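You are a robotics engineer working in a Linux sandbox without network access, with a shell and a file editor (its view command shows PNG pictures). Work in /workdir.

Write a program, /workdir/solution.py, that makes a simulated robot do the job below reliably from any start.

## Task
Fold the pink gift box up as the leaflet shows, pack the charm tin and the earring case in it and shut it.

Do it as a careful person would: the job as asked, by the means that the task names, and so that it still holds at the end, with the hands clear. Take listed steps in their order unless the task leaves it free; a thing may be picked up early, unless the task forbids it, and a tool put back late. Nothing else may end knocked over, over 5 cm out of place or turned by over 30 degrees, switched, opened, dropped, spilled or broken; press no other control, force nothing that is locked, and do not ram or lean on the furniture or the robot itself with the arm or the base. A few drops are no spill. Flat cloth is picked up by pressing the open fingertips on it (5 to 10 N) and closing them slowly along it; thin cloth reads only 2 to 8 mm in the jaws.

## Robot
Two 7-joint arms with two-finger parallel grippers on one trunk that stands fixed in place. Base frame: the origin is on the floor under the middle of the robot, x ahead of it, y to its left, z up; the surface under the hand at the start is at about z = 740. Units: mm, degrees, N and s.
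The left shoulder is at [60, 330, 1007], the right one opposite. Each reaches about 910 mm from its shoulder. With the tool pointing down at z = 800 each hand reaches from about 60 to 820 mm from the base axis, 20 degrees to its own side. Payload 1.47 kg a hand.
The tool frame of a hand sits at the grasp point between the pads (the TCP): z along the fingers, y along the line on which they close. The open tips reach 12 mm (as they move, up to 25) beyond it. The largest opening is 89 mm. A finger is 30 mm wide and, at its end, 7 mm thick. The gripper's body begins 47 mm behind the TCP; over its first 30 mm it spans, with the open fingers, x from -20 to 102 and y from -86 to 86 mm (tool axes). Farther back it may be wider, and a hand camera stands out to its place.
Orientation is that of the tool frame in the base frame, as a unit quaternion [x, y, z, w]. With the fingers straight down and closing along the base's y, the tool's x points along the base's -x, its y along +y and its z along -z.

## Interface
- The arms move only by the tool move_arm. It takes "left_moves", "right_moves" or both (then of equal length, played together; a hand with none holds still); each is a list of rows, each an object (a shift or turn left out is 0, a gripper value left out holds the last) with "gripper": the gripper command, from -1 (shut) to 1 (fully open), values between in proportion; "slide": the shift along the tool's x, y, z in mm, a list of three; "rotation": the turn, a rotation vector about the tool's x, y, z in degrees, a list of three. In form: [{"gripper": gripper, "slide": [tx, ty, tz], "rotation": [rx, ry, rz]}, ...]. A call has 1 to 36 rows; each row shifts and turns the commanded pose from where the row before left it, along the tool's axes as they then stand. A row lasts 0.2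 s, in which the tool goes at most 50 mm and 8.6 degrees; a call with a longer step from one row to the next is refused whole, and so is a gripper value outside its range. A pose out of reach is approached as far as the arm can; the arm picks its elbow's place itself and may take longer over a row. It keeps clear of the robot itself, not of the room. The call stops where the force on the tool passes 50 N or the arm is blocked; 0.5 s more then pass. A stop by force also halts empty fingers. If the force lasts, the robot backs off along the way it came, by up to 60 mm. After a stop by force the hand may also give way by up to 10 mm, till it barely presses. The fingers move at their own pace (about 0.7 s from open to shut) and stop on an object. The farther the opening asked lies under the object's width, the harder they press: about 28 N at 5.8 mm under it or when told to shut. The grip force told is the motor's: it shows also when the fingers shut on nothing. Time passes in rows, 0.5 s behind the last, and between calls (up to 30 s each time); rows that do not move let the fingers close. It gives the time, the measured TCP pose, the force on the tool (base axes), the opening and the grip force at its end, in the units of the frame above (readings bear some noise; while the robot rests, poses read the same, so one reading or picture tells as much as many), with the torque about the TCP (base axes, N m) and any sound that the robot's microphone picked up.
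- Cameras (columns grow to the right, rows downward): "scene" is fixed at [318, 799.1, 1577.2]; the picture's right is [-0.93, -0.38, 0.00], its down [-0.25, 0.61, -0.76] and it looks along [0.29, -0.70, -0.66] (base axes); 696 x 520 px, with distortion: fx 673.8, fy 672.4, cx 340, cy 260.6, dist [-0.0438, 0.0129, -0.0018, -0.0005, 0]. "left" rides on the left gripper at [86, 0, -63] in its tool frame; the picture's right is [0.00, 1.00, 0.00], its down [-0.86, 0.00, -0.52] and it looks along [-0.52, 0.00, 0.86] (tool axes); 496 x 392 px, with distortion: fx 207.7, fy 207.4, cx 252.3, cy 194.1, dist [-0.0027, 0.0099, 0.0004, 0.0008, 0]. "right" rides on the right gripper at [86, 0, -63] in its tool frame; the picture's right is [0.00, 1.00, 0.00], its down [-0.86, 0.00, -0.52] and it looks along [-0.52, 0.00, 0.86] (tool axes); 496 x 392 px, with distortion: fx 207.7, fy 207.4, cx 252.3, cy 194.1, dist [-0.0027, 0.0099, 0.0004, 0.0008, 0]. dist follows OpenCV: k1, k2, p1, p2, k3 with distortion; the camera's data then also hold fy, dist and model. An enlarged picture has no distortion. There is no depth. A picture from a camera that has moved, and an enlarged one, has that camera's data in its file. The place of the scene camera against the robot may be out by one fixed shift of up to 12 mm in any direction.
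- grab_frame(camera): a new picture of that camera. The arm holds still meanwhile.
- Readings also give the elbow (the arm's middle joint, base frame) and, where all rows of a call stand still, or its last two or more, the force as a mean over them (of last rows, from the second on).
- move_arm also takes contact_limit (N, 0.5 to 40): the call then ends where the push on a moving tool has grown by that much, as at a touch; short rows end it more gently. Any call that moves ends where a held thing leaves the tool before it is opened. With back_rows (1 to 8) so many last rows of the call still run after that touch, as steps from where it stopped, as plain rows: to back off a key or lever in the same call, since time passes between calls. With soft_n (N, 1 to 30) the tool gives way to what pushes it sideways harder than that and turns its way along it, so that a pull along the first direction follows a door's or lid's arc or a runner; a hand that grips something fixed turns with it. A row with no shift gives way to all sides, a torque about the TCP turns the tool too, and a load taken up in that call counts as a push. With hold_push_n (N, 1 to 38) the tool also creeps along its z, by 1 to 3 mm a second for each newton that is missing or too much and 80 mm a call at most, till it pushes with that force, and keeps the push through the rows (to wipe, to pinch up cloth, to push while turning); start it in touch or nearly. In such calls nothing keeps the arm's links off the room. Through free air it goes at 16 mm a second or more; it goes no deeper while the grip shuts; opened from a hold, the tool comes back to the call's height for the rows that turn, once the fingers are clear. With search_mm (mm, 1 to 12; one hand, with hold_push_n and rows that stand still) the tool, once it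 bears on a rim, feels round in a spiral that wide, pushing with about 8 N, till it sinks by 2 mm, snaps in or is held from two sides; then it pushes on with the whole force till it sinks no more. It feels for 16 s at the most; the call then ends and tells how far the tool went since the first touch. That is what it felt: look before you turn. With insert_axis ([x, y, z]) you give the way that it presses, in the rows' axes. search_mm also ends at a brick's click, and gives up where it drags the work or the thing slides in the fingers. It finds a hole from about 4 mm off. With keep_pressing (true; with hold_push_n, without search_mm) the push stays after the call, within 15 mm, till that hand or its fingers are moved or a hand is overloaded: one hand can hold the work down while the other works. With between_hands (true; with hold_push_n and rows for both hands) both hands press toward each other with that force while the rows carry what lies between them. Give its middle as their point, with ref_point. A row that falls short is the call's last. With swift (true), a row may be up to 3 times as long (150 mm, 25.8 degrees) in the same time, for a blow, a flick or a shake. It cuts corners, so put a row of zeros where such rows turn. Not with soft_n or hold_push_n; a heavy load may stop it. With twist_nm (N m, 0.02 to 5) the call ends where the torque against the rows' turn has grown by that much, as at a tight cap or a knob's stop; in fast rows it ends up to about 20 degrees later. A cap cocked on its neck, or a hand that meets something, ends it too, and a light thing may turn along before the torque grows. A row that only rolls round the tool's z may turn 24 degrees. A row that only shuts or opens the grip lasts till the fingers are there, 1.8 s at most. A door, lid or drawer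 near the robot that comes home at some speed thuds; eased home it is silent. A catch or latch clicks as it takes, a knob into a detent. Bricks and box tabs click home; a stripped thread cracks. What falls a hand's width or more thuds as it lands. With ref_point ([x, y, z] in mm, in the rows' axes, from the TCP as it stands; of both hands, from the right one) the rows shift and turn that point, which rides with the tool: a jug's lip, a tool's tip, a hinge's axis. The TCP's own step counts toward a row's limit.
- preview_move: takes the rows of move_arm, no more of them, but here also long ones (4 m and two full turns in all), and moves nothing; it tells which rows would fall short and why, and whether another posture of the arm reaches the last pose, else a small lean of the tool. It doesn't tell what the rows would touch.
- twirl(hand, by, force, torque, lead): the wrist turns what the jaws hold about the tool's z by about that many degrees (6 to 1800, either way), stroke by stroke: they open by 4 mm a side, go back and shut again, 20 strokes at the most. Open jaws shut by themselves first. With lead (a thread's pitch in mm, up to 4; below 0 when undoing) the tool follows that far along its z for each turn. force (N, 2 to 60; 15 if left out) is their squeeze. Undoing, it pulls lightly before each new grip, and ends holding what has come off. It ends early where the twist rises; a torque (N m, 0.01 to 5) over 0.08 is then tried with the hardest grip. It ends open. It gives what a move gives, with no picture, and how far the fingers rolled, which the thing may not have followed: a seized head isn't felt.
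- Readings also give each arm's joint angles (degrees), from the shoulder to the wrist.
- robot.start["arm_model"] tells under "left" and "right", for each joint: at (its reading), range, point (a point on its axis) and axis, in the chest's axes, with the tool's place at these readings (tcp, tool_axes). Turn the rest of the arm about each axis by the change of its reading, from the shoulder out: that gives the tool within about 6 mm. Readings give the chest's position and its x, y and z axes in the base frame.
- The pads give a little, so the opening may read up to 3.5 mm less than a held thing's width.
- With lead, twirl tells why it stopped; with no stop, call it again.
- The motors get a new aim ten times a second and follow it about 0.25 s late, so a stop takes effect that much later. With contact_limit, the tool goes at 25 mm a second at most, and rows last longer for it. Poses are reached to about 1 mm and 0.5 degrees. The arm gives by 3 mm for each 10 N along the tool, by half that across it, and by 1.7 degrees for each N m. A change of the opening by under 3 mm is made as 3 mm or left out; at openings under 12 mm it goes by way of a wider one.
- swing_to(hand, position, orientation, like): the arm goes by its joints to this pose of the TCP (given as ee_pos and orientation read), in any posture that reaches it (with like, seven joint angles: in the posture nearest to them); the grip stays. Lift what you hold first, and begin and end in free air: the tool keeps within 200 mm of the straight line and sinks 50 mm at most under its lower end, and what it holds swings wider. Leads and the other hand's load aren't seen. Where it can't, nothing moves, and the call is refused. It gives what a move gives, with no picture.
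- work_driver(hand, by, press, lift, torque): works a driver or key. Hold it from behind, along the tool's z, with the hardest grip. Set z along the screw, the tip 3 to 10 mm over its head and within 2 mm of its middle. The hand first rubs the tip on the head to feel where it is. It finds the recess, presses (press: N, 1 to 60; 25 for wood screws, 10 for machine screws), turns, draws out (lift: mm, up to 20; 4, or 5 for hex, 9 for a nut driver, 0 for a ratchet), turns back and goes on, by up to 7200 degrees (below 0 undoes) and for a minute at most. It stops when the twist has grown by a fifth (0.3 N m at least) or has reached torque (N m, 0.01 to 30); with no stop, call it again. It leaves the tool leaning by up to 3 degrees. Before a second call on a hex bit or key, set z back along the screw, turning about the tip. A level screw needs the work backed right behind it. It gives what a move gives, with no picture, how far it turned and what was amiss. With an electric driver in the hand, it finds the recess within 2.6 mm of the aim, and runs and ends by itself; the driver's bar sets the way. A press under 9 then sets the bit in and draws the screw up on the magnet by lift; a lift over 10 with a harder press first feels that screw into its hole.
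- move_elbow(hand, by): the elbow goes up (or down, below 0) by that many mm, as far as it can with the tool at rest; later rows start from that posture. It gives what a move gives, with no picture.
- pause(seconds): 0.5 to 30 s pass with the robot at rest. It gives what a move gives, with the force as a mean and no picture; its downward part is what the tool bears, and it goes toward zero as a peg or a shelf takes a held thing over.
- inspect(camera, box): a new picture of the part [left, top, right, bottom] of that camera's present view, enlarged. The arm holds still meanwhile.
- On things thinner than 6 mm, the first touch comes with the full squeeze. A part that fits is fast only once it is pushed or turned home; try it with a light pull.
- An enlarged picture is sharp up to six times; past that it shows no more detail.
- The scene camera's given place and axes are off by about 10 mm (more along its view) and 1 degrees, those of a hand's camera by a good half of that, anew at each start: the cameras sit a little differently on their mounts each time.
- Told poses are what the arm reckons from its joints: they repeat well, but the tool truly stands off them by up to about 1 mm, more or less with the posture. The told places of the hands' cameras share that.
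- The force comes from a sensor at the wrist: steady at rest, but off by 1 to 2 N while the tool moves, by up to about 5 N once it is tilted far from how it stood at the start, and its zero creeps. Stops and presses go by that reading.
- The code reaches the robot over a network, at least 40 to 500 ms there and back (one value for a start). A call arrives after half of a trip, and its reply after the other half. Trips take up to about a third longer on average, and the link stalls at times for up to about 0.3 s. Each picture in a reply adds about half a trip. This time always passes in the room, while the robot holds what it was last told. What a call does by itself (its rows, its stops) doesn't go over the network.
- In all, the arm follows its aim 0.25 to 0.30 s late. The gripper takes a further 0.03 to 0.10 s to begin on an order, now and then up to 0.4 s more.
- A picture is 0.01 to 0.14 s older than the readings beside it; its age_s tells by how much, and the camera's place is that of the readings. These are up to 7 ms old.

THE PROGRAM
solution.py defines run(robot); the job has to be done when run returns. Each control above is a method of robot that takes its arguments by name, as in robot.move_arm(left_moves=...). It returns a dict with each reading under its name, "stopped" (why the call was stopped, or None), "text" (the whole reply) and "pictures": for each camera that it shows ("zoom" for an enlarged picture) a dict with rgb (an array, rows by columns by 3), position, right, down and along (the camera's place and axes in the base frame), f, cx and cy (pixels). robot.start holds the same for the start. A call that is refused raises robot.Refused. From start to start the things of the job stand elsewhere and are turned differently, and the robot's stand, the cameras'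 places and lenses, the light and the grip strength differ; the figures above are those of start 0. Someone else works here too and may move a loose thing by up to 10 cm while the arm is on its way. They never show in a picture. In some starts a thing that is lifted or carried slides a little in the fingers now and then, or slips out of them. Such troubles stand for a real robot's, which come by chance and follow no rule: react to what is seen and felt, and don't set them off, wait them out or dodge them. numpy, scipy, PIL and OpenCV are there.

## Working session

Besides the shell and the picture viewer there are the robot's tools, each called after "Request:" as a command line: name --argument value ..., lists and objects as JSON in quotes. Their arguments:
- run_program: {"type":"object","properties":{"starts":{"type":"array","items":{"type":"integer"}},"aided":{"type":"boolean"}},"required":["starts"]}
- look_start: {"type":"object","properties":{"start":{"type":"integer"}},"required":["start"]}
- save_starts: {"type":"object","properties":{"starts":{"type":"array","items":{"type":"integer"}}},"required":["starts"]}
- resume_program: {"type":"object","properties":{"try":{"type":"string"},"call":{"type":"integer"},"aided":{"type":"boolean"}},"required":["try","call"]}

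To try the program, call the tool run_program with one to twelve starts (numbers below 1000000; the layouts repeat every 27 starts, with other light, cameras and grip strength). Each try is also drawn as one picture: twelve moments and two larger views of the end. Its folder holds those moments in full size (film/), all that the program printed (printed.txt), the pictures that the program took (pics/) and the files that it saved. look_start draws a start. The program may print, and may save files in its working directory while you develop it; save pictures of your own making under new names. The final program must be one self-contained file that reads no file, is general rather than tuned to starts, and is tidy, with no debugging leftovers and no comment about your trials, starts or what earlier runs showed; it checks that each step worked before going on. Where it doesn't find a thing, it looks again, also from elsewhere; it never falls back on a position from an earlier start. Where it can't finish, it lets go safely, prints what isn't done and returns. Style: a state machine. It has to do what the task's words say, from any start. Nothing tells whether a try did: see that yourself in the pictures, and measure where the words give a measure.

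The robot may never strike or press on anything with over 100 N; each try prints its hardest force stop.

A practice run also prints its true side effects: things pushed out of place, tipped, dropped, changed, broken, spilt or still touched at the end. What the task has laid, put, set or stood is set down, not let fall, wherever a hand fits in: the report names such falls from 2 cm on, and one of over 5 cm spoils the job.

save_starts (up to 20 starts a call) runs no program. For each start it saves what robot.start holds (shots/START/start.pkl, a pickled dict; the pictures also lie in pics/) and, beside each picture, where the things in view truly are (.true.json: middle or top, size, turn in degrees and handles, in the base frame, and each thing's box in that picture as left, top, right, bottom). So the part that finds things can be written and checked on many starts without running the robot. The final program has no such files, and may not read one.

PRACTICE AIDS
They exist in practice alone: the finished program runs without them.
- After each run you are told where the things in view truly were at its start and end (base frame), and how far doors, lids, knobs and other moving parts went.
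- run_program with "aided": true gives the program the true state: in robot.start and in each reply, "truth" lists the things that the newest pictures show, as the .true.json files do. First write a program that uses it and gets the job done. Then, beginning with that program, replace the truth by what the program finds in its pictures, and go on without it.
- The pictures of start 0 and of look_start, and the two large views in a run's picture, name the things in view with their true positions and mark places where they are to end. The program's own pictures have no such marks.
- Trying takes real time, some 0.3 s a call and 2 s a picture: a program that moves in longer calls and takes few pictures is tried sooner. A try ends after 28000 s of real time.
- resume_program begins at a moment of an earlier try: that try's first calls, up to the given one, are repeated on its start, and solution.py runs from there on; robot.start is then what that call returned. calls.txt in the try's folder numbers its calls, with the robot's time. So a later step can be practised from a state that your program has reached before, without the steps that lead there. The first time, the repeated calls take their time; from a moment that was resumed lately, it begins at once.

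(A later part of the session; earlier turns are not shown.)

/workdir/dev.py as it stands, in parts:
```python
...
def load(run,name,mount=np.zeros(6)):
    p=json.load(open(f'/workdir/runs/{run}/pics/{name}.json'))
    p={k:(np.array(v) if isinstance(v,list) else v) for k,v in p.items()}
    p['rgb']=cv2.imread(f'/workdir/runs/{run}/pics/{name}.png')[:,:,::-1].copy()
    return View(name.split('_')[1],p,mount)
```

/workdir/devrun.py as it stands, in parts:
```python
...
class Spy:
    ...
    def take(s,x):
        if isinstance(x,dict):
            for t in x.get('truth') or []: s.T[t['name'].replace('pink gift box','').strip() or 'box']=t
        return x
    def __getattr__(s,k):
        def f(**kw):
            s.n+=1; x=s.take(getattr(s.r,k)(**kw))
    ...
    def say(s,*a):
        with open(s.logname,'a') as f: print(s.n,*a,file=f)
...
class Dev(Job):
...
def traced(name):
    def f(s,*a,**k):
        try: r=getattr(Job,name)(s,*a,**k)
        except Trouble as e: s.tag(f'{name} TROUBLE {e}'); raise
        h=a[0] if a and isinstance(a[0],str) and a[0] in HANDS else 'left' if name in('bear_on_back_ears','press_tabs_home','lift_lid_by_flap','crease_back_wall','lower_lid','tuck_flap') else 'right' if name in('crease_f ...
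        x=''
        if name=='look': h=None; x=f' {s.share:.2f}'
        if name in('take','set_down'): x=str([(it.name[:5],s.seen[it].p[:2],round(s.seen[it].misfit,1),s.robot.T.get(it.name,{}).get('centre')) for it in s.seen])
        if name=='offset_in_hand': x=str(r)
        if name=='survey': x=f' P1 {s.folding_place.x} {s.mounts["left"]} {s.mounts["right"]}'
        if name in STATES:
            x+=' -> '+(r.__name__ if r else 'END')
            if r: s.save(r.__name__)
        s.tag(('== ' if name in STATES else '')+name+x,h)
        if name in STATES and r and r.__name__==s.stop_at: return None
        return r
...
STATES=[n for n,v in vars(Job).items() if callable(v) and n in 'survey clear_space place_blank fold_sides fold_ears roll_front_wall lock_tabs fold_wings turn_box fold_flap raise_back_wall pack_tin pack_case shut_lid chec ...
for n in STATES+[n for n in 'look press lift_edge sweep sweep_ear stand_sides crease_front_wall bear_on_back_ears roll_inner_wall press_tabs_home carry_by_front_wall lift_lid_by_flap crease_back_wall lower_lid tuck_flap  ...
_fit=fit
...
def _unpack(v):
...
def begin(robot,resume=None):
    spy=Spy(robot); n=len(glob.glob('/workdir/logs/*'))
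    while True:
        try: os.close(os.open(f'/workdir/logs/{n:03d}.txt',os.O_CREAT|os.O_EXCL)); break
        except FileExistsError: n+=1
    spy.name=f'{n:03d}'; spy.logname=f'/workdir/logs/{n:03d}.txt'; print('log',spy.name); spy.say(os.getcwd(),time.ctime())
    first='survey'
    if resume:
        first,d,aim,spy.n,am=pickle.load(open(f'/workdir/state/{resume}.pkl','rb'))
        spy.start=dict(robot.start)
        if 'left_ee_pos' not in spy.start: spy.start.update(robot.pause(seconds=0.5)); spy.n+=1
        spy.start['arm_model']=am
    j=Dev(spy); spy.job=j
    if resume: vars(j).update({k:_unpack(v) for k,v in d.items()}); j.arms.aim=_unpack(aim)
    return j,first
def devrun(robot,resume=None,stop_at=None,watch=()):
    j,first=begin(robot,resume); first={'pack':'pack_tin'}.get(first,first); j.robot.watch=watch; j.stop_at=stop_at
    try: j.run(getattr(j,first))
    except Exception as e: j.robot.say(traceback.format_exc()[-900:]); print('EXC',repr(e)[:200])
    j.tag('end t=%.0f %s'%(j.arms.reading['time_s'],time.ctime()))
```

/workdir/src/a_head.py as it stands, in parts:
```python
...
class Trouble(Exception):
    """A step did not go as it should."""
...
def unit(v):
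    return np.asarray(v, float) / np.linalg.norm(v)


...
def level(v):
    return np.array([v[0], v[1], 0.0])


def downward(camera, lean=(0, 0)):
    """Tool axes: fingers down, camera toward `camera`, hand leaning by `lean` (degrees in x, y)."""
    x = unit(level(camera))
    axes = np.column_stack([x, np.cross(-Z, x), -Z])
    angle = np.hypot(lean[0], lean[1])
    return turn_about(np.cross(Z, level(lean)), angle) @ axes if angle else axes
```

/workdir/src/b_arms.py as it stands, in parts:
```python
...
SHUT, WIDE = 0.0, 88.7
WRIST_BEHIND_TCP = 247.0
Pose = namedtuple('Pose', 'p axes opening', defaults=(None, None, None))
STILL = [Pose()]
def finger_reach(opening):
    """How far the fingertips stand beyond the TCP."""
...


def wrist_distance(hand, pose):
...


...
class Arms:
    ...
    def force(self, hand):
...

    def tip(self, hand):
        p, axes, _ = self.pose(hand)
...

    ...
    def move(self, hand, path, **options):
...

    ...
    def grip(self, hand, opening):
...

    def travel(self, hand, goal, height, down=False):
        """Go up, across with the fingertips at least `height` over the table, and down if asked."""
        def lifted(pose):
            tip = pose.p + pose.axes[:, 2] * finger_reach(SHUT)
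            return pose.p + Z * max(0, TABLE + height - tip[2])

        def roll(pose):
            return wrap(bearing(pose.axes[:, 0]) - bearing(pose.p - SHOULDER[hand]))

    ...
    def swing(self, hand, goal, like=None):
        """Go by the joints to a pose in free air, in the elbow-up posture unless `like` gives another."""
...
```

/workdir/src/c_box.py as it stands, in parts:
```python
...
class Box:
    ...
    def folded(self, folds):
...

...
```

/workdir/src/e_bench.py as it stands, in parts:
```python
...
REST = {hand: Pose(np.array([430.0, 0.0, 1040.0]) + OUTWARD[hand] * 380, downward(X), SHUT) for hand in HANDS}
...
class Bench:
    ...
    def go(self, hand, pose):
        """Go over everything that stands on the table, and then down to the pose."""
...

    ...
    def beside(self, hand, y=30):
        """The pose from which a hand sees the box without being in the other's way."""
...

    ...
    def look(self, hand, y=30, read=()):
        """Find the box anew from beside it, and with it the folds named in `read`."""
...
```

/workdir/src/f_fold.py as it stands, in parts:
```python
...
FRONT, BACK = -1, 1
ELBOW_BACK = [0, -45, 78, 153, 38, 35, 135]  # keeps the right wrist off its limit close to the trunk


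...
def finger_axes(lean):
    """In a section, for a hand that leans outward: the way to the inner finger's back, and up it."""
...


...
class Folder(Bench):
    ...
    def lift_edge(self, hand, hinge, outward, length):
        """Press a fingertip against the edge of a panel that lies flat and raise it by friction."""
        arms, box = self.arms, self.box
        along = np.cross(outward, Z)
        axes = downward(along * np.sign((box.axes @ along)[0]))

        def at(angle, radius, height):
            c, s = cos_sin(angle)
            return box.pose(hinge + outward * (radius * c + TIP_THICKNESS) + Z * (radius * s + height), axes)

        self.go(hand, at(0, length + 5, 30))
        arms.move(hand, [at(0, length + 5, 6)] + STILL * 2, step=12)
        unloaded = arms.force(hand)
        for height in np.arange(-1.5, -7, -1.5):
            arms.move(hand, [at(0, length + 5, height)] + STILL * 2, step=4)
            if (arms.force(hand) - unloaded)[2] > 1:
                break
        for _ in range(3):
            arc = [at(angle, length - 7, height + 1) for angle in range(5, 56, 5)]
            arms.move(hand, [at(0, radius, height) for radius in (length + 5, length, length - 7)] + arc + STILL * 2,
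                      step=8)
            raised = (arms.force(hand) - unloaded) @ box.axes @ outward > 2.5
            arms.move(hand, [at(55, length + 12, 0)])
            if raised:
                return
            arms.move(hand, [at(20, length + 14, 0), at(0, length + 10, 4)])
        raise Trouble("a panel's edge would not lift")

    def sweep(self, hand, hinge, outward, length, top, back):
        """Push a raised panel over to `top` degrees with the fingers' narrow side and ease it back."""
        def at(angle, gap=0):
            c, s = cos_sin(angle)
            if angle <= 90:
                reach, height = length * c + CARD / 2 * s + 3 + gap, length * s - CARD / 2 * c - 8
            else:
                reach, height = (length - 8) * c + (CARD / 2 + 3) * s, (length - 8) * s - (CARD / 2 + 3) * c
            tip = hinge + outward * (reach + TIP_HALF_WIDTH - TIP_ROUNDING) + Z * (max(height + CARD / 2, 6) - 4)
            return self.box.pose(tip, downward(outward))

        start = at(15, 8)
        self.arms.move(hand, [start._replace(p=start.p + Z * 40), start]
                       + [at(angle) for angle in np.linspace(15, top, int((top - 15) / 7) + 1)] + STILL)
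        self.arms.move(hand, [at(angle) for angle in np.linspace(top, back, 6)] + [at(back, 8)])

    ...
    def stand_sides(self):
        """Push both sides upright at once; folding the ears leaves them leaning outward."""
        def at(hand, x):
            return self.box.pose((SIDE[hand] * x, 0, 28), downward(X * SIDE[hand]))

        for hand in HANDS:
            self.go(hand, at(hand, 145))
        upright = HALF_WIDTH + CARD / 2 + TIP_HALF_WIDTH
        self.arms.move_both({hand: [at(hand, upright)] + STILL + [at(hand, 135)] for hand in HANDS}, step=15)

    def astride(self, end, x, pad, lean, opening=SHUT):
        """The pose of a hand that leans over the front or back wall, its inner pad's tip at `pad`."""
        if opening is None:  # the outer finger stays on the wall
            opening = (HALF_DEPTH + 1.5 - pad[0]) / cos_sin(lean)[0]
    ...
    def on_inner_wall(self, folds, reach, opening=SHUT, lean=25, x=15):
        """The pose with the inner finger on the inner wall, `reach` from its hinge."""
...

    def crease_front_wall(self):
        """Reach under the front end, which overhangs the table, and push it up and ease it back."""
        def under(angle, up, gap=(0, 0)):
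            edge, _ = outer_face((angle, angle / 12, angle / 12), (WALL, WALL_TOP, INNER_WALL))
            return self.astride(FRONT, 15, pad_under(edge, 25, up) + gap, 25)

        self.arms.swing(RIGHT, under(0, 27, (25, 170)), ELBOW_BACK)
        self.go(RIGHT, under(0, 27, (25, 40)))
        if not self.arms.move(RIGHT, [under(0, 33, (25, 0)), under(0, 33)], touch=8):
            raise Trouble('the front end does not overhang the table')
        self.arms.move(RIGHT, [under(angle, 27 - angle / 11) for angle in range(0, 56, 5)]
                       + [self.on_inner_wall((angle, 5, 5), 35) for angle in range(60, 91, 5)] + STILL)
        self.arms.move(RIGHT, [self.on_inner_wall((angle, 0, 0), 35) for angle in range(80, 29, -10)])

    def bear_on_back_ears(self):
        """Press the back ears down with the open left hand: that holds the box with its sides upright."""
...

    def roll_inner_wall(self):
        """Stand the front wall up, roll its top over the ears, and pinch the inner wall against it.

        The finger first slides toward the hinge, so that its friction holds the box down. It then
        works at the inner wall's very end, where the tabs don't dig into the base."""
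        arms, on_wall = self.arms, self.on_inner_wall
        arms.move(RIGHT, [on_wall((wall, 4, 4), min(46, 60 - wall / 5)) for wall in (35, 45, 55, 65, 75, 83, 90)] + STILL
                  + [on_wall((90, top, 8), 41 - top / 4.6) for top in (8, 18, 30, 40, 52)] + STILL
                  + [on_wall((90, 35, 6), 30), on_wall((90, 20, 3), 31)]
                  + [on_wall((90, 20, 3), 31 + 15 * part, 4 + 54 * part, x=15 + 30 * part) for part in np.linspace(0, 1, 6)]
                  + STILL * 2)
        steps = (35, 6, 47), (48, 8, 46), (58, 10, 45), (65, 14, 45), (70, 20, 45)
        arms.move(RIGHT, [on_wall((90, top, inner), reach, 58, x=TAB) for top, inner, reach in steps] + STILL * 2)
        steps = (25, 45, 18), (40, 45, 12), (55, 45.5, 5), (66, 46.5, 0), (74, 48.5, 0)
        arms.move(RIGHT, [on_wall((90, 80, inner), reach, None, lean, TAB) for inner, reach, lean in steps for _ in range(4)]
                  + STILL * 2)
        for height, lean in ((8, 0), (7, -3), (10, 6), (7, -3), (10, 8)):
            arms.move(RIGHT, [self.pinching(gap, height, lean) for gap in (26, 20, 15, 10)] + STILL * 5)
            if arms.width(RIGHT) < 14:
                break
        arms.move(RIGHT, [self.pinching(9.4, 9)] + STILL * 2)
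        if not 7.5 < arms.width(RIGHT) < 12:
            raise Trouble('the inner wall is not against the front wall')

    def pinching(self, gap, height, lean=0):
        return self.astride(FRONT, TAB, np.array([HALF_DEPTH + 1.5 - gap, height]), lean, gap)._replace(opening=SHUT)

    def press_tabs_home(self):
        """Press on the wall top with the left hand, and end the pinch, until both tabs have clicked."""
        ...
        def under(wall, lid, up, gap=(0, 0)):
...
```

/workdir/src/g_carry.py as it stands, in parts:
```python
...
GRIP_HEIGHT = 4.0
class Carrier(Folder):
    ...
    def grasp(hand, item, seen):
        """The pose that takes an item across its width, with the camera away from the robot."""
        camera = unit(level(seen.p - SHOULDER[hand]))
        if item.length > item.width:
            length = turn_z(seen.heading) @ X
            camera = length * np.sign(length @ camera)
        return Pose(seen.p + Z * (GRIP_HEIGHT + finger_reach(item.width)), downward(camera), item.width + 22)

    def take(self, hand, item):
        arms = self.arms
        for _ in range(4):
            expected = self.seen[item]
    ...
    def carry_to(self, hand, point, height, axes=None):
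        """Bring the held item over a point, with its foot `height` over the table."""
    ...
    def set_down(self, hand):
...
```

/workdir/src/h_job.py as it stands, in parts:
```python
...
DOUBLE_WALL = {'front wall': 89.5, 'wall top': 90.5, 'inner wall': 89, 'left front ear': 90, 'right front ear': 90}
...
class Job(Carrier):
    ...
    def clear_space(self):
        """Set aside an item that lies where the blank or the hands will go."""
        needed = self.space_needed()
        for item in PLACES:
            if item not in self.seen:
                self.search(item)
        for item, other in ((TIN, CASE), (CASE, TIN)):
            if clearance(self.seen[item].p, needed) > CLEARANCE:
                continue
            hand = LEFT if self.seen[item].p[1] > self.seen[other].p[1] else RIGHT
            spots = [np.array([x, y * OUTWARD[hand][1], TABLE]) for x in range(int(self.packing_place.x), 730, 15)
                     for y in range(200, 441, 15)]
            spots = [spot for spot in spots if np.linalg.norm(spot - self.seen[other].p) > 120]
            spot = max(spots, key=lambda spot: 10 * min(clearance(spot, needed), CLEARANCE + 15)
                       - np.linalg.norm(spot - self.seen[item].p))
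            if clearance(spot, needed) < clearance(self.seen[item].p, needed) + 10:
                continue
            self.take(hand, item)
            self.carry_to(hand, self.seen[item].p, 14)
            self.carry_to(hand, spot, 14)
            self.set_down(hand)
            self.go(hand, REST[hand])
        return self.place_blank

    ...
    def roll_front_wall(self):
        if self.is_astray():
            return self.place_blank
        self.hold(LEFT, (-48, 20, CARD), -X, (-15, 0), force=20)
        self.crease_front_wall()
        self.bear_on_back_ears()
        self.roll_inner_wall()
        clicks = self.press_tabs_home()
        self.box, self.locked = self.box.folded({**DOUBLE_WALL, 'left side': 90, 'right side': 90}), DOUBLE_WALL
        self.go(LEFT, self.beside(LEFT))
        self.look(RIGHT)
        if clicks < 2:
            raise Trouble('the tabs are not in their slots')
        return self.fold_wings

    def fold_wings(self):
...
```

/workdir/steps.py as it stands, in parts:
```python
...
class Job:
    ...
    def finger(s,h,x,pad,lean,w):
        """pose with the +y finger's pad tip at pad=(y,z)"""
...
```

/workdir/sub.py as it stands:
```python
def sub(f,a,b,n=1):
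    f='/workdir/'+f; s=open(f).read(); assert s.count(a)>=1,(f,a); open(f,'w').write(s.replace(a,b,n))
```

```bash
cd /workdir; python - <<'E'
from sub import sub
sub('devrun.py',"""    if resume:
        first,d""","""    if isinstance(resume,list):
        def dist(r):
            aim=_unpack(pickle.load(open(f'/workdir/state/{r}.pkl','rb'))[2]); return sum(np.linalg.norm(aim[h].p-robot.start[h+'_ee_pos']) for h in HANDS)
        resume=min(resume,key=dist); spy.say('resume',resume)
    if resume:
        first,d""")
E
ls state | grep -E '^(019|025|027)' | tr '\n' ' '
cat > solution.py <<'E'
exec(open('/workdir/devrun.py').read())
def run(robot): devrun(robot,resume=['019_151','025_164','027_159'],stop_at='turn_box',watch=['lift_edge','sweep'])
E
grep -n "^151 \|^164 \|^159 " runs/058_start5/calls.txt runs/058_start8/calls.txt runs/058_start4/calls.txt; python -c "
import json;print(list(json.load(open('runs/058_start5/pics/000_left.json')).keys()))"
```

```text
019_120.pkl 019_151.pkl 019_19.pkl 019_207.pkl 019_217.pkl 019_233.pkl 019_248.pkl 019_267.pkl 019_285.pkl 019_43.pkl 019_53.pkl 019_62.pkl 019_65.pkl 019_93.pkl 025_105.pkl 025_132.pkl 025_164.pkl 025_19.pkl 025_224.pkl 025_234.pkl 025_250.pkl 025_265.pkl 025_284.pkl 025_302.pkl 025_43.pkl 025_53.pkl 025_63.pkl 025_73.pkl 025_76.pkl 027_126.pkl 027_159.pkl 027_19.pkl 027_214.pkl 027_224.pkl 027_240.pkl 027_255.pkl 027_274.pkl 027_292.pkl 027_43.pkl 027_54.pkl 027_64.pkl 027_67.pkl 027_98.pkl runs/058_start5/calls.txt:151:151 379.9 s grab_frame
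runs/058_start5/calls.txt:159:159 397.9 s move_arm
runs/058_start5/calls.txt:164:164 414.1 s move_arm
runs/058_start8/calls.txt:151:151 374.4 s move_arm
runs/058_start8/calls.txt:159:159 384.2 s move_arm
runs/058_start8/calls.txt:164:164 392.7 s grab_frame
runs/058_start4/calls.txt:151:151 386.2 s move_arm
runs/058_start4/calls.txt:159:159 399.3 s grab_frame
runs/058_start4/calls.txt:164:164 412.9 s move_arm
['position', 'right', 'down', 'along', 'f', 'cx', 'cy', 'fy', 'dist', 'model', 'age_s']
```

```bash
cd /workdir; python - <<'E'
from sub import sub
sub('devrun.py',"""    if isinstance(resume,list):
""","""    if resume:
        spy.start=dict(robot.start); extra=0
        if 'left_ee_pos' not in spy.start: spy.start.update(robot.pause(seconds=0.5)); extra=1
    if isinstance(resume,list):
""")
sub('devrun.py',"aim[h].p-robot.start[h","aim[h].p-spy.start[h")
sub('devrun.py',"""        spy.start=dict(robot.start)
        if 'left_ee_pos' not in spy.start: spy.start.update(robot.pause(seconds=0.5)); spy.n+=1
""","""        spy.n+=extra
""")
E
sed -n '/^def begin/,/^def devrun/p' devrun.py
```

```text
def begin(robot,resume=None):
    spy=Spy(robot); n=len(glob.glob('/workdir/logs/*'))
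    while True:
        try: os.close(os.open(f'/workdir/logs/{n:03d}.txt',os.O_CREAT|os.O_EXCL)); break
        except FileExistsError: n+=1
    spy.name=f'{n:03d}'; spy.logname=f'/workdir/logs/{n:03d}.txt'; print('log',spy.name); spy.say(os.getcwd(),time.ctime())
    first='survey'
    if resume:
        spy.start=dict(robot.start); extra=0
        if 'left_ee_pos' not in spy.start: spy.start.update(robot.pause(seconds=0.5)); extra=1
    if isinstance(resume,list):
        def dist(r):
            aim=_unpack(pickle.load(open(f'/workdir/state/{r}.pkl','rb'))[2]); return sum(np.linalg.norm(aim[h].p-spy.start[h+'_ee_pos']) for h in HANDS)
        resume=min(resume,key=dist); spy.say('resume',resume)
    if resume:
        first,d,aim,spy.n,am=pickle.load(open(f'/workdir/state/{resume}.pkl','rb'))
        spy.n+=extra
        spy.start['arm_model']=am
    j=Dev(spy); spy.job=j
    if resume: vars(j).update({k:_unpack(v) for k,v in d.items()}); j.arms.aim=_unpack(aim)
    return j,first
def devrun(robot,resume=None,stop_at=None,watch=()):
```

Request:
resume_program --try "runs/058_start8" --call 164 --aided true

```text
start 8: the program ran to its end; ended at 479 s after 35 calls; force stops 0; side effects: set box lid is still touched; picture: runs/060_start8/film.png
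truly, at the start (base frame, mm): pink gift box middle [541.0, 51.0, 741.0], turned -48.0 degrees; charm tin middle [441.0, 264.0, 748.0], turned 12.0 degrees; pink gift box inside top [543.0, 52.0, 743.0], turned -48.0 degrees; earring case middle [473.0, -269.0, 748.0], turned 0.0 degrees; pink gift box inner wall middle [429.0, -48.0, 741.0], turned to -0.0 degrees (shut 90.0, open 0.0); pink gift box wall top middle [451.0, -30.0, 741.0], turned to -0.0 degrees (shut 90.0, open 0.0); pink gift box right front ear middle [543.0, -91.0, 741.0], turned to -0.0 degrees (shut 90.0, open 0.0); pink gift box front wall middle [472.0, -10.0, 741.0], turned to -0.0 degrees (shut 90.0, open 0.0); pink gift box right side middle [612.0, -29.0, 741.0], turned to -0.0 degrees (shut 90.0, open 0.0); pink gift box left side middle [470.0, 131.0, 741.0], turned to -0.0 degrees (shut 90.0, open 0.0); pink gift box left front ear middle [401.0, 69.0, 741.0], turned to -0.0 degrees (shut 90.0, open 0.0); pink gift box left back ear middle [539.0, 192.0, 741.0], turned to 0.0 degrees (shut 90.0, open 0.0); pink gift box left lid wing middle [614.0, 244.0, 741.0], turned to 0.0 degrees (shut 90.0, open 0.0); pink gift box right back ear middle [681.0, 32.0, 741.0], turned to 0.0 degrees (shut 90.0, open 0.0); pink gift box back wall middle [610.0, 112.0, 741.0], turned to -0.0 degrees (shut 90.0, open 0.0); pink gift box lid middle [675.0, 170.0, 741.0], turned to -0.0 degrees (shut 90.0, open 0.0)
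truly, at the end (base frame, mm): pink gift box middle [442.0, 0.0, 742.0], turned -87.0 degrees; charm tin middle [505.0, 396.0, 748.0], turned 13.0 degrees; pink gift box inside top [443.0, 1.0, 743.0], turned -87.0 degrees; pink gift box right lid wing middle [628.0, -66.0, 760.0], turned to 91.3 degrees (shut 90.0, open 0.0); pink gift box lid middle [621.0, 11.0, 741.0], turned to 0.1 degrees (shut 90.0, open 0.0); pink gift box lid flap middle [703.0, 15.0, 741.0], turned to 0.2 degrees (shut 90.0, open 0.0); pink gift box back wall middle [534.0, 6.0, 741.0], turned to -0.1 degrees (shut 90.0, open 0.0); pink gift box left lid wing middle [619.0, 87.0, 760.0], turned to 91.9 degrees (shut 90.0, open 0.0); pink gift box right back ear middle [508.0, -49.0, 767.0], turned to 90.0 degrees (shut 90.0, open 0.0); pink gift box left back ear middle [502.0, 57.0, 767.0], turned to 89.5 degrees (shut 90.0, open 0.0); pink gift box right side middle [446.0, -81.0, 767.0], turned to 89.2 degrees (shut 90.0, open 0.0); pink gift box left side middle [437.0, 82.0, 767.0], turned to 89.2 degrees (shut 90.0, open 0.0); pink gift box inner wall middle [382.0, -3.0, 767.0], turned to 88.4 degrees (shut 90.0, open 0.0); pink gift box wall top middle [378.0, -3.0, 793.0], turned to 90.8 degrees (shut 90.0, open 0.0); pink gift box front wall middle [375.0, -3.0, 767.0], turned to 89.4 degrees (shut 90.0, open 0.0); leaflet middle [936.0, 5.0, 873.0], turned -87.0 degrees
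truly, parts that move: pink gift box inner wall turns from 90 (shut) to 0 (open) degrees: -0 at the start, -0 to 109.8 on the way, 88.4 at the end; pink gift box wall top turns from 90 (shut) to 0 (open) degrees: -0 at the start, -0 to 96.5 on the way, 90.8 at the end; pink gift box right front ear turns from 90 (shut) to 0 (open) degrees: -0 at the start, -2.1 to 152.2 on the way, 89.6 at the end; pink gift box front wall turns from 90 (shut) to 0 (open) degrees: -0 at the start, -0 to 90.4 on the way, 89.4 at the end; pink gift box right side turns from 90 (shut) to 0 (open) degrees: -0 at the start, -0 to 135.6 on the way, 89.2 at the end; pink gift box left side turns from 90 (shut) to 0 (open) degrees: -0 at the start, -0 to 136.2 on the way, 89.2 at the end; pink gift box left front ear turns from 90 (shut) to 0 (open) degrees: -0 at the start, -2.9 to 153.3 on the way, 89.6 at the end; pink gift box left back ear turns from 90 (shut) to 0 (open) degrees: 0 at the start, -2.9 to 172 on the way, 89.5 at the end
log 029
```

Request:
resume_program --try "runs/058_start4" --call 159 --aided true

```text
start 4: the program ran to its end; ended at 499 s after 41 calls; force stops 0; side effects: set box lid is still touched; picture: runs/061_start4/film.png
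truly, at the start (base frame, mm): pink gift box middle [585.0, -58.0, 741.0], turned -126.0 degrees; charm tin middle [488.0, 204.0, 748.0], turned 125.0 degrees; pink gift box inside top [586.0, -59.0, 743.0], turned -126.0 degrees; earring case middle [591.0, -318.0, 748.0], turned -138.0 degrees; pink gift box right back ear middle [596.0, -199.0, 741.0], turned to 0.0 degrees (shut 90.0, open 0.0); pink gift box right side middle [522.0, -145.0, 741.0], turned to -0.0 degrees (shut 90.0, open 0.0); pink gift box right lid wing middle [675.0, -243.0, 741.0], turned to 0.0 degrees (shut 90.0, open 0.0); pink gift box back wall middle [660.0, -113.0, 741.0], turned to -0.0 degrees (shut 90.0, open 0.0); pink gift box right front ear middle [447.0, -90.0, 741.0], turned to -0.0 degrees (shut 90.0, open 0.0); pink gift box lid middle [730.0, -164.0, 741.0], turned to -0.0 degrees (shut 90.0, open 0.0); pink gift box inner wall middle [464.0, 30.0, 741.0], turned to -0.0 degrees (shut 90.0, open 0.0); pink gift box wall top middle [487.0, 14.0, 741.0], turned to -0.0 degrees (shut 90.0, open 0.0); pink gift box left front ear middle [574.0, 83.0, 741.0], turned to -0.0 degrees (shut 90.0, open 0.0); pink gift box lid flap middle [796.0, -213.0, 741.0], turned to 0.0 degrees (shut 90.0, open 0.0); pink gift box front wall middle [511.0, -4.0, 741.0], turned to -0.0 degrees (shut 90.0, open 0.0); pink gift box left back ear middle [722.0, -26.0, 741.0], turned to 0.0 degrees (shut 90.0, open 0.0)
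truly, at the end (base frame, mm): pink gift box middle [490.0, 4.0, 742.0], turned -92.0 degrees; charm tin middle [551.0, 381.0, 748.0], turned 125.0 degrees; pink gift box inside top [492.0, 4.0, 743.0], turned -92.0 degrees; earring case middle [566.0, -351.0, 748.0], turned -137.0 degrees; pink gift box right lid wing middle [669.0, -80.0, 760.0], turned to 91.9 degrees (shut 90.0, open 0.0); pink gift box lid middle [669.0, -4.0, 741.0], turned to 0.1 degrees (shut 90.0, open 0.0); pink gift box lid flap middle [751.0, -7.0, 741.0], turned to 0.3 degrees (shut 90.0, open 0.0); pink gift box back wall middle [582.0, 0.0, 741.0], turned to -0.1 degrees (shut 90.0, open 0.0); pink gift box left lid wing middle [675.0, 72.0, 760.0], turned to 92.3 degrees (shut 90.0, open 0.0); pink gift box right back ear middle [551.0, -51.0, 766.0], turned to 90.4 degrees (shut 90.0, open 0.0); pink gift box left back ear middle [555.0, 54.0, 767.0], turned to 90.7 degrees (shut 90.0, open 0.0); pink gift box right side middle [487.0, -77.0, 767.0], turned to 91.1 degrees (shut 90.0, open 0.0); pink gift box left side middle [493.0, 85.0, 767.0], turned to 91.0 degrees (shut 90.0, open 0.0); pink gift box inner wall middle [430.0, 6.0, 767.0], turned to 89.0 degrees (shut 90.0, open 0.0); pink gift box wall top middle [426.0, 6.0, 793.0], turned to 90.2 degrees (shut 90.0, open 0.0); pink gift box front wall middle [423.0, 7.0, 767.0], turned to 89.4 degrees (shut 90.0, open 0.0)
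truly, parts that move: pink gift box right back ear turns from 90 (shut) to 0 (open) degrees: 0 at the start, -2.9 to 172 on the way, 90.4 at the end; pink gift box right side turns from 90 (shut) to 0 (open) degrees: -0 at the start, -0 to 136.1 on the way, 91.1 at the end; pink gift box right lid wing turns from 90 (shut) to 0 (open) degrees: 0 at the start, 0 to 172 on the way, 91.9 at the end; pink gift box back wall turns from 90 (shut) to 0 (open) degrees: -0 at the start, -0.3 to 0.2 on the way, -0.1 at the end; pink gift box right front ear turns from 90 (shut) to 0 (open) degrees: -0 at the start, -2.9 to 152.4 on the way, 89.6 at the end; pink gift box lid turns from 90 (shut) to 0 (open) degrees: -0 at the start, -0.1 to 0.1 on the way, 0.1 at the end; pink gift box inner wall turns from 90 (shut) to 0 (open) degrees: -0 at the start, -0 to 110.1 on the way, 89 at the end; pink gift box wall top turns from 90 (shut) to 0 (open) degrees: -0 at the start, -0 to 97.6 on the way, 90.2 at the end
log 030
```

```bash
cd /workdir; for n in 29 30; do ./lg $n 100 170 | grep -vE '^[0-9]+ (look)' | sed -E 's/ (RBE|LBE|RFE|LFE|LS|RS|WT|IW)=[^ ]*//g'; done
```

```text
0 /workdir/runs/060_start8 Sun Dec 27 16:17:14 2026
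0 resume 025_164
169 press r[124.9 138.2 190. ] F[0.6 -0.1 0.2] oF[0.6 -4.2 24.3] w0.0 | -87.0 err[1.8 -1.2] -0.1
171 . g22 r[131.9 194.4 29.9] F[1.1 0.1 0.1] oF[0.9 -3.6 23.8] w0.0 | -87.0 err[1.5 -1.4] -0.0
172 . g22 r[131.4 193.6 6.2] F[0.7 0.3 0.1] oF[0.6 -4.1 24.1] w0.0 | -87.0 err[1.5 -1.4] -0.0
173 . g23 r[130.8 194.2 -0.5] F[0.6 0.1 1.6] oF[0.7 -4. 24.1] w0.0 | -87.0 err[1.5 -1.4] -0.0
174 . g23 r[103.6 194.3 29.5] F[0.8 0.3 0.2] oF[0.7 -4. 24.1] w0.0 | -87.0 err[1.5 -1.4] -0.0
175 . g23 r[114.6 194.2 44.4] F[0.8 0.6 0.3] oF[0.7 -4. 24.3] w0.0 | -87.0 err[1.5 -1.4] -0.0
176 . g23 r[135.3 194.4 4.3] F[1. 0.6 0.8] oF[0.5 -4. 24.2] w0.0 | -87.0 err[1.5 -1.4] -0.0
177 . g22 r[110.1 195.6 30.6] F[9. -1.3 3.9] oF[0.4 -3.3 23.8] w0.0 | -87.0 err[1.5 -1.4] -0.0 RW=47/0
178 . g23 r[115.2 195.1 45.4] F[0.6 0.6 0.1] oF[0.5 -3.3 24. ] w0.0 | -87.0 err[1.5 -1.4] -0.0 RW=19/0
178 lift_edge r[115.2 195.1 45.4] F[0.6 0.6 0.1] oF[0.5 -3.3 24. ] w0.0 | -87.0 err[1.5 -1.4] -0.0 RW=19/0
179 . g22 r[56.3 195.7 10.2] F[1.9 1.5 2.5] oF[0.3 -3.3 24.1] w0.0 | -87.0 err[1.5 -1.4] -0.0 RW=167/0
180 . g22 r[55.4 195. 7.2] F[2. 0.4 4.3] oF[0.2 -3.2 23.8] w0.0 | -87.0 err[1.5 -1.4] -0.0 RW=172/0
181 . g23 r[112.1 194.6 31.3] F[0.3 0.2 0. ] oF[0.3 -3.2 24. ] w0.0 | -87.0 err[1.5 -1.4] -0.0 RW=91/0
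181 sweep r[112.1 194.6 31.3] F[0.3 0.2 0. ] oF[0.3 -3.2 24. ] w0.0 | -87.0 err[1.5 -1.4] -0.0 RW=91/0
188 press r[35.2 189.8 5.6] F[-0.1 -2. 23.6] oF[0.5 -0. -0.6] w0.0 | -87.0 err[1.7 0.4] 0.1 RW=91/90
190 . g22 l[-131.3 193.5 29.4] F[0.3 0.1 -0.5] oF[-0.6 0. 24.1] w0.0 | -87.0 err[-0. -0.5] 0.2 RW=91/89
191 . g23 l[-131.6 193.4 5.6] F[0.3 0.2 -0.6] oF[-0.5 -0.2 24.3] w0.0 | -87.0 err[-0. -0.5] 0.2 RW=91/89
192 . g23 l[-131.8 193.6 -0.4] F[0.4 -0.7 1.8] oF[-0.6 -0.1 24.1] w0.0 | -87.0 err[-0. -0.5] 0.2 RW=91/89
193 . g23 l[-112.2 194.6 29.3] F[-9.1 -2.1 4. ] oF[0.1 -0.2 24.1] w0.0 | -87.0 err[-1. -0.5] 0.2 RW=91/89 LW=45/0
194 . g22 l[-115.6 195.1 44.5] F[0.3 -0. -0.2] oF[0.1 -0.7 24.4] w0.0 | -87.0 err[-1. -0.5] 0.2 RW=91/89 LW=18/0
194 lift_edge l[-115.6 195.1 44.5] F[0.3 -0. -0.2] oF[0.1 -0.7 24.4] w0.0 | -87.0 err[-1. -0.5] 0.2 RW=91/89 LW=18/0
195 . g22 l[-56.6 194.8 9.7] F[-1.2 1.2 1.7] oF[0.1 -0.4 24.3] w0.0 | -87.0 err[-1. -0.5] 0.2 RW=91/89 LW=169/0
196 . g22 l[-56.1 194.8 7.3] F[-2.5 -1.5 5.9] oF[-0. -0.2 24.1] w0.0 | -87.0 err[-1. -0.5] 0.2 RW=91/89 LW=172/0
197 . g23 l[-112.5 194.2 30. ] F[0.4 0.1 -0.4] oF[0.1 -0.5 24.4] w0.0 | -87.0 err[-1. -0.5] 0.2 RW=91/89 LW=92/0
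197 sweep l[-112.5 194.2 30. ] F[0.4 0.1 -0.4] oF[0.1 -0.5 24.4] w0.0 | -87.0 err[-1. -0.5] 0.2 RW=91/89 LW=92/0
199 == fold_wings -> turn_box | -87.0 err[0.1 -0.2] 0.2 RW=91/87 LW=92/90
199 end t=479 Sun Dec 27 16:20:16 2026 | -87.0 err[0.1 -0.2] 0.2 RW=91/87 LW=92/90
0 /workdir/runs/061_start4 Sun Dec 27 16:33:12 2026
0 resume 027_159
165 press r[124.9 151.2 191. ] F[-1. 0. -0.6] oF[0.3 -1.5 23.6] w0.0 | -93.0 err[0.8 -0.7] 0.1
167 . g23 r[131. 194. 30.6] F[-0.1 -0.2 0.1] oF[0.5 -1.2 23.3] w0.0 | -93.0 err[1.3 -0.5] 0.4
168 . g23 r[131.5 193.7 7.2] F[-0.2 -0.2 -0.1] oF[0.3 -1.4 23.6] w0.0 | -93.0 err[1.3 -0.5] 0.4
169 . g23 r[131.2 193.6 -0.1] F[-0.1 -0.4 -0. ] oF[0.3 -1.4 23.6] w0.0 | -93.0 err[1.3 -0.5] 0.4
170 . g23 r[130.7 194.1 -1. ] F[-0.2 -0.8 1.6] oF[0.3 -1.3 23.5] w0.0 | -93.0 err[1.3 -0.5] 0.4
171 . g23 r[111.8 195.1 29.3] F[8.4 -1.7 3.6] oF[-0.1 -1.3 23.4] w0.0 | -92.0 err[1.3 -0.5] -0.6 RW=45/0
172 . g22 r[114.7 194. 45.5] F[-0.2 -0.1 0. ] oF[-0.2 -1.5 23.9] w0.0 | -92.0 err[1.3 -0.5] -0.6 RW=18/0
172 lift_edge r[114.7 194. 45.5] F[-0.2 -0.1 0. ] oF[-0.2 -1.5 23.9] w0.0 | -92.0 err[1.3 -0.5] -0.6 RW=18/0
173 . g22 r[55.8 194.1 10.7] F[0.6 1.1 1.8] oF[-0.2 -1.5 23.6] w0.0 | -92.0 err[1.3 -0.5] -0.6 RW=167/0
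174 . g22 r[55. 194. 7.1] F[1.5 -0.9 3.4] oF[-0. -1.2 23.4] w0.0 | -92.0 err[1.3 -0.5] -0.6 RW=172/0
175 . g22 r[112.9 193.9 31.6] F[-0.2 -0.1 0. ] oF[-0.4 -1.6 23.6] w0.0 | -92.0 err[1.3 -0.5] -0.6 RW=92/0
175 sweep r[112.9 193.9 31.6] F[-0.2 -0.1 0. ] oF[-0.4 -1.6 23.6] w0.0 | -92.0 err[1.3 -0.5] -0.6 RW=92/0
183 press r[35.6 188.6 5.3] F[-2.1 0.1 23.8] oF[0.3 -0.2 -0.4] w0.0 | -92.0 err[2. 2.7] -0.6 RW=92/90
185 . g23 l[-132. 193.6 29.2] F[0.1 -0.3 0.1] oF[-2. 0. 23.9] w0.0 | -92.0 err[0.7 -2.8] -0.1 RW=92/89
186 . g23 l[-131.5 192.9 5.9] F[-0. -0.4 0.1] oF[-2.1 0. 23.9] w0.0 | -92.0 err[0.7 -2.8] -0.1 RW=92/89
187 . g23 l[-131.8 193.3 -1. ] F[0.6 -0.1 1.5] oF[-2.1 0.1 23.9] w0.0 | -92.0 err[0.7 -2.8] -0.1 RW=92/89
188 . g22 l[-104.5 193.1 28.4] F[0. -0.5 -0.1] oF[-2.1 -0. 23.9] w0.0 | -92.0 err[-0.3 -2.8] -0.1 RW=92/89
189 . g23 l[-116. 193.3 44.8] F[0. 0. 0.4] oF[-1.9 -0.3 24.2] w0.0 | -92.0 err[-0.3 -2.8] -0.1 RW=92/89
190 . g22 l[-137.2 193.4 4.2] F[0. -0.5 -0.2] oF[-2. 0. 23.8] w0.0 | -92.0 err[-0.4 -1.8] -0.1 RW=92/89
191 . g23 l[-104.8 193.6 28. ] F[0.2 -0.3 0.1] oF[-1.9 -0.1 23.9] w0.0 | -92.0 err[0.7 -2.8] -0.1 RW=92/89 LW=4/0
192 . g23 l[-115.3 194.2 44.8] F[0.1 0. 0.2] oF[-1.9 -0.2 24.1] w0.0 | -92.0 err[0.7 -2.8] -0.1 RW=92/89 LW=4/0
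193 . g23 l[-137. 194.1 3.6] F[0.1 -0.3 0.2] oF[-1.7 -0.3 24.1] w0.0 | -92.0 err[0.7 -2.8] -0.1 RW=92/89 LW=4/0
194 . g22 l[-109.4 194.7 29.2] F[-6.4 -2.1 2.8] oF[-1.6 0.2 23.7] w0.0 | -92.0 err[0.7 -2.8] -0.1 RW=92/89 LW=52/0
195 . g22 l[-115. 193.7 44.8] F[0.1 -0.4 0.4] oF[-1.6 -0.1 24.1] w0.0 | -92.0 err[0.7 -2.8] -0.1 RW=92/89 LW=23/0
195 lift_edge l[-115. 193.7 44.8] F[0.1 -0.4 0.4] oF[-1.6 -0.1 24.1] w0.0 | -92.0 err[0.7 -2.8] -0.1 RW=92/89 LW=23/0
196 . g22 l[-56. 194.3 9.4] F[-1.7 0.4 2.2] oF[-1.6 -0.1 23.9] w0.0 | -92.0 err[0.7 -2.8] -0.1 RW=92/89 LW=168/0
197 . g22 l[-55.2 194.4 6.6] F[-1.6 -0.8 4.9] oF[-1.6 0.2 23.7] w0.0 | -92.0 err[0.7 -2.8] -0.1 RW=92/89 LW=172/0
198 . g23 l[-113.1 194.2 29.8] F[0.2 -0.1 0.2] oF[-1.4 -0.1 23.7] w0.0 | -92.0 err[0.7 -2.8] -0.1 RW=92/89 LW=92/0
198 sweep l[-113.1 194.2 29.8] F[0.2 -0.1 0.2] oF[-1.4 -0.1 23.7] w0.0 | -92.0 err[0.7 -2.8] -0.1 RW=92/89 LW=92/0
200 == fold_wings -> turn_box | -92.0 err[0.6 -2.3] -0.3 RW=92/88 LW=92/90
200 end t=499 Sun Dec 27 16:35:48 2026 | -92.0 err[0.6 -2.3] -0.3 RW=92/88 LW=92/90
```

```bash
cd /workdir; python - <<'E'
from sub import sub
sub('src/b_arms.py','''WRIST_BEHIND_TCP = 247.0
''','''WRIST_BEHIND_TCP, FULL_REACH = 247.0, 700.0
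''')
sub('src/b_arms.py','''            tip = pose.p + pose.axes[:, 2] * finger_reach(SHUT)
            return pose.p + Z * max(0, TABLE + height - tip[2])
''','''            tip = pose.p + pose.axes[:, 2] * finger_reach(SHUT)
            p = pose.p + Z * max(0, TABLE + height - tip[2])
            too_far = wrist_distance(hand, Pose(p, pose.axes)) - max(FULL_REACH, wrist_distance(hand, pose))
            return p + unit(level(SHOULDER[hand] - p)) * max(0, too_far)
''')
sub('src/f_fold.py','''        for _ in range(3):
            arc = [at(angle, length - 7, height + 1) for angle in range(5, 56, 5)]
            arms.move(hand, [at(0, radius, height) for radius in (length + 5, length, length - 7)] + arc + STILL * 2,
                      step=8)
            raised = (arms.force(hand) - unloaded) @ box.axes @ outward > 2.5
            arms.move(hand, [at(55, length + 12, 0)])
''','''        for radius in (length - 7, length - 8.5, length - 10):
            push = [at(0, part, height) for part in np.linspace(length + 5, radius, 4)] + STILL * 2
            arc = [at(angle, radius, height + 1) for angle in (1, 3, 6, *range(10, 61, 5))]
            arms.move(hand, push + arc + STILL * 2, step=8)
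            raised = (arms.force(hand) - unloaded) @ box.axes @ outward > 2.5
            arms.move(hand, [at(60, length + 12, 0)])
''')
sub('src/f_fold.py','''        self.arms.move(hand, [start._replace(p=start.p + Z * 40), start]
                       + [at(angle) for angle in np.linspace(15, top, int((top - 15) / 7) + 1)] + STILL)
''','''        self.arms.move(hand, [start._replace(p=start.p + Z * height) for height in (40, 20, 6, 0)]
                       + [at(15, 4), at(15), at(18), at(21), at(25)]
                       + [at(angle) for angle in np.linspace(30, top, int((top - 30) / 7) + 1)] + STILL)
''')
sub('src/f_fold.py','''        self.arms.swing(RIGHT, under(0, 27, (25, 170)), ELBOW_BACK)
''','')
sub('src/f_fold.py','''    def crease_front_wall(self):''','''    def reach_front_end(self):
        """Bring the right hand over the front end, close to the trunk, with its wrist off its limit."""
        self.arms.swing(RIGHT, self.astride(FRONT, 15, np.array([175, 150]), 25), ELBOW_BACK)

    def crease_front_wall(self):''')
sub('src/f_fold.py','''ELBOW_BACK = [0, -45, 78, 153, 38, 35, 135]  # keeps the right wrist off its limit close to the trunk
''','''ELBOW_BACK = [0, -45, 78, 153, 38, 35, 135]
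''')
sub('src/f_fold.py','''    def roll_inner_wall(self):
        """Stand the front wall up, roll its top over the ears, and pinch the inner wall against it.

        The finger first slides toward the hinge, so that its friction holds the box down. It then
        works at the inner wall's very end, where the tabs don't dig into the base."""
''','''    def bend_wall_top(self):
        """Stand the front wall up and bend its top over the ears.

        The finger first slides toward the hinge, so that its friction holds the box down. It then
        works at the inner wall's very end, where the tabs won't dig into the base."""
''')
sub('src/f_fold.py','''        arms.move(RIGHT, [on_wall((90, top, inner), reach, 58, x=TAB) for top, inner, reach in steps] + STILL * 2)
''','''        arms.move(RIGHT, [on_wall((90, top, inner), reach, 58, x=TAB) for top, inner, reach in steps] + STILL * 2)

    def raise_curled_wall(self):
        """Straddle a front end that has sprung back curled, and stand it up with the outer finger."""
        def at(reach, height, lean=25):
            return self.astride(FRONT, TAB, (reach, height) + finger_axes(lean)[0] * 80, lean, 80)

        self.go(RIGHT, at(135, 90))
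        self.arms.move(RIGHT, [at(135, 20), at(105, 22), at(85, 28), at(HALF_DEPTH + 2, 36)] + STILL
                       + [at(HALF_DEPTH + 2, 38, 32), self.on_inner_wall((90, 70, 20), 45, 58, x=TAB)] + STILL * 2,
                       step=6, turn=3)

    def pinch_inner_wall(self):
        """Roll the inner wall down into the box, and pinch it against the front wall."""
        arms, on_wall = self.arms, self.on_inner_wall
''')
sub('src/h_job.py','''        self.crease_front_wall()
        self.bear_on_back_ears()
        self.roll_inner_wall()
        clicks = self.press_tabs_home()
        self.box, self.locked = self.box.folded({**DOUBLE_WALL, 'left side': 90, 'right side': 90}), DOUBLE_WALL
        self.go(LEFT, self.beside(LEFT))
        self.look(RIGHT)
        if clicks < 2:
            raise Trouble('the tabs are not in their slots')
        return self.fold_wings
''','''        wall, curl = self.box.folds['front wall'], self.box.folds['wall top'] + self.box.folds['inner wall']
        self.reach_front_end()
        if curl < 55:
            self.crease_front_wall()
            self.box = self.box.folded({'front wall': 45})
            self.bear_on_back_ears()
            self.bend_wall_top()
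        else:
            self.bear_on_back_ears()
            self.raise_curled_wall()
        self.box = self.box.folded({'front wall': 45, 'wall top': 45, 'inner wall': 45})
        self.pinch_inner_wall()
        stood_before = wall > 80 and curl > 160
        if self.press_tabs_home() < 2 and not stood_before:
            raise Trouble('the tabs have not clicked into their slots')
        self.box = self.box.folded({**DOUBLE_WALL, 'left side': 90, 'right side': 90})
        self.go(LEFT, self.beside(LEFT))
        self.look(RIGHT)
        self.box, self.locked = self.box.folded(DOUBLE_WALL), DOUBLE_WALL
        return self.fold_wings
''')
sub('src/g_carry.py','''        """The pose that takes an item across its width, with the camera away from the robot."""''',
'''        """The pose that takes an item across its width; the hand leans back as far as its reach needs."""''')
sub('src/g_carry.py','''        return Pose(seen.p + Z * (GRIP_HEIGHT + finger_reach(item.width)), downward(camera), item.width + 22)

    def take(self, hand, item):
        arms = self.arms
''','''        for lean in range(0, 26, 5):
            height = GRIP_HEIGHT + finger_reach(item.width) + lean / 10
            pose = Pose(seen.p + Z * height, downward(camera, -camera * lean), item.width + 22)
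            if wrist_distance(hand, pose) < FULL_REACH:
                break
        return pose

    def take(self, hand, item):
        """Take an item with upright fingers; one that lies too far for that is first brought nearer."""
        self.pick_up(hand, item)
        if self.arms.aim[hand].axes[2, 2] > -0.999:
            place = self.seen[item].p
            self.move_over(hand, SHOULDER[hand] + unit(level(place - SHOULDER[hand])) * (FULL_REACH - 30))
            self.pick_up(hand, item)

    def move_over(self, hand, point):
        """Carry the held item low over the table to a point, and set it down there."""
        self.carry_to(hand, self.arms.aim[hand].p, 14)
        self.carry_to(hand, point, 14)
        self.set_down(hand)

    def pick_up(self, hand, item):
        arms = self.arms
''')
sub('src/h_job.py','''            self.carry_to(hand, self.seen[item].p, 14)
            self.carry_to(hand, spot, 14)
            self.set_down(hand)
''','''            self.move_over(hand, spot)
''')
sub('src/g_carry.py','''        for hand in HANDS:
            self.go(hand, REST[hand])
''','''        for hand in HANDS:
            self.arms.travel(hand, self.arms.aim[hand], self.headroom + 60)
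            try:
                self.arms.swing(hand, REST[hand])
            except self.robot.Refused:
                self.go(hand, REST[hand])
            self.arms.grip(hand, SHUT)
''')
sub('devrun.py',"crease_front_wall bear_on_back_ears roll_inner_wall press_tabs_home","crease_front_wall bear_on_back_ears bend_wall_top raise_curled_wall pinch_inner_wall press_tabs_home")
sub('devrun.py',"name in('crease_front_wall','roll_inner_wall','press'","name in('crease_front_wall','bend_wall_top','raise_curled_wall','pinch_inner_wall','press'")
sub('devrun.py',"""            return x
        return f
    watch=()""","""            if k=='move_arm':
                names=[f.function for f in inspect.stack(0)]
                for fn in list(s.inject):
                    if fn in names:
                        s.inject[fn]-=1
                        if s.inject[fn]==0:
                            del s.inject[fn]; s.say('   !! INJECT',fn); x=dict(x,stopped='passed its limit (injected)')
            return x
        return f
    watch=(); inject={}""")
sub('devrun.py',"def devrun(robot,resume=None,stop_at=None,watch=()):\n    j,first=begin(robot,resume);","def devrun(robot,resume=None,stop_at=None,watch=(),inject={}):\n    j,first=begin(robot,resume); j.robot.inject=dict(inject.get(int(os.getcwd().split('start')[-1]),{}));")
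E
cat > solution.py <<'E'
exec(open('/workdir/devrun.py').read())
INJ={10:{'pinch_inner_wall':2},11:{'bend_wall_top':1},13:{'bend_wall_top':2},15:{'pinch_inner_wall':1},16:{'tuck_flap':1},17:{'tuck_flap':4},18:{'crease_back_wall':2,'sweep_ear':2},19:{'lift_lid_by_flap':3}}
def run(robot): devrun(robot,inject=INJ,watch=['raise_curled_wall'])
E
python -c "exec(open('solution.py').read())"
```

```text
(no output)
```

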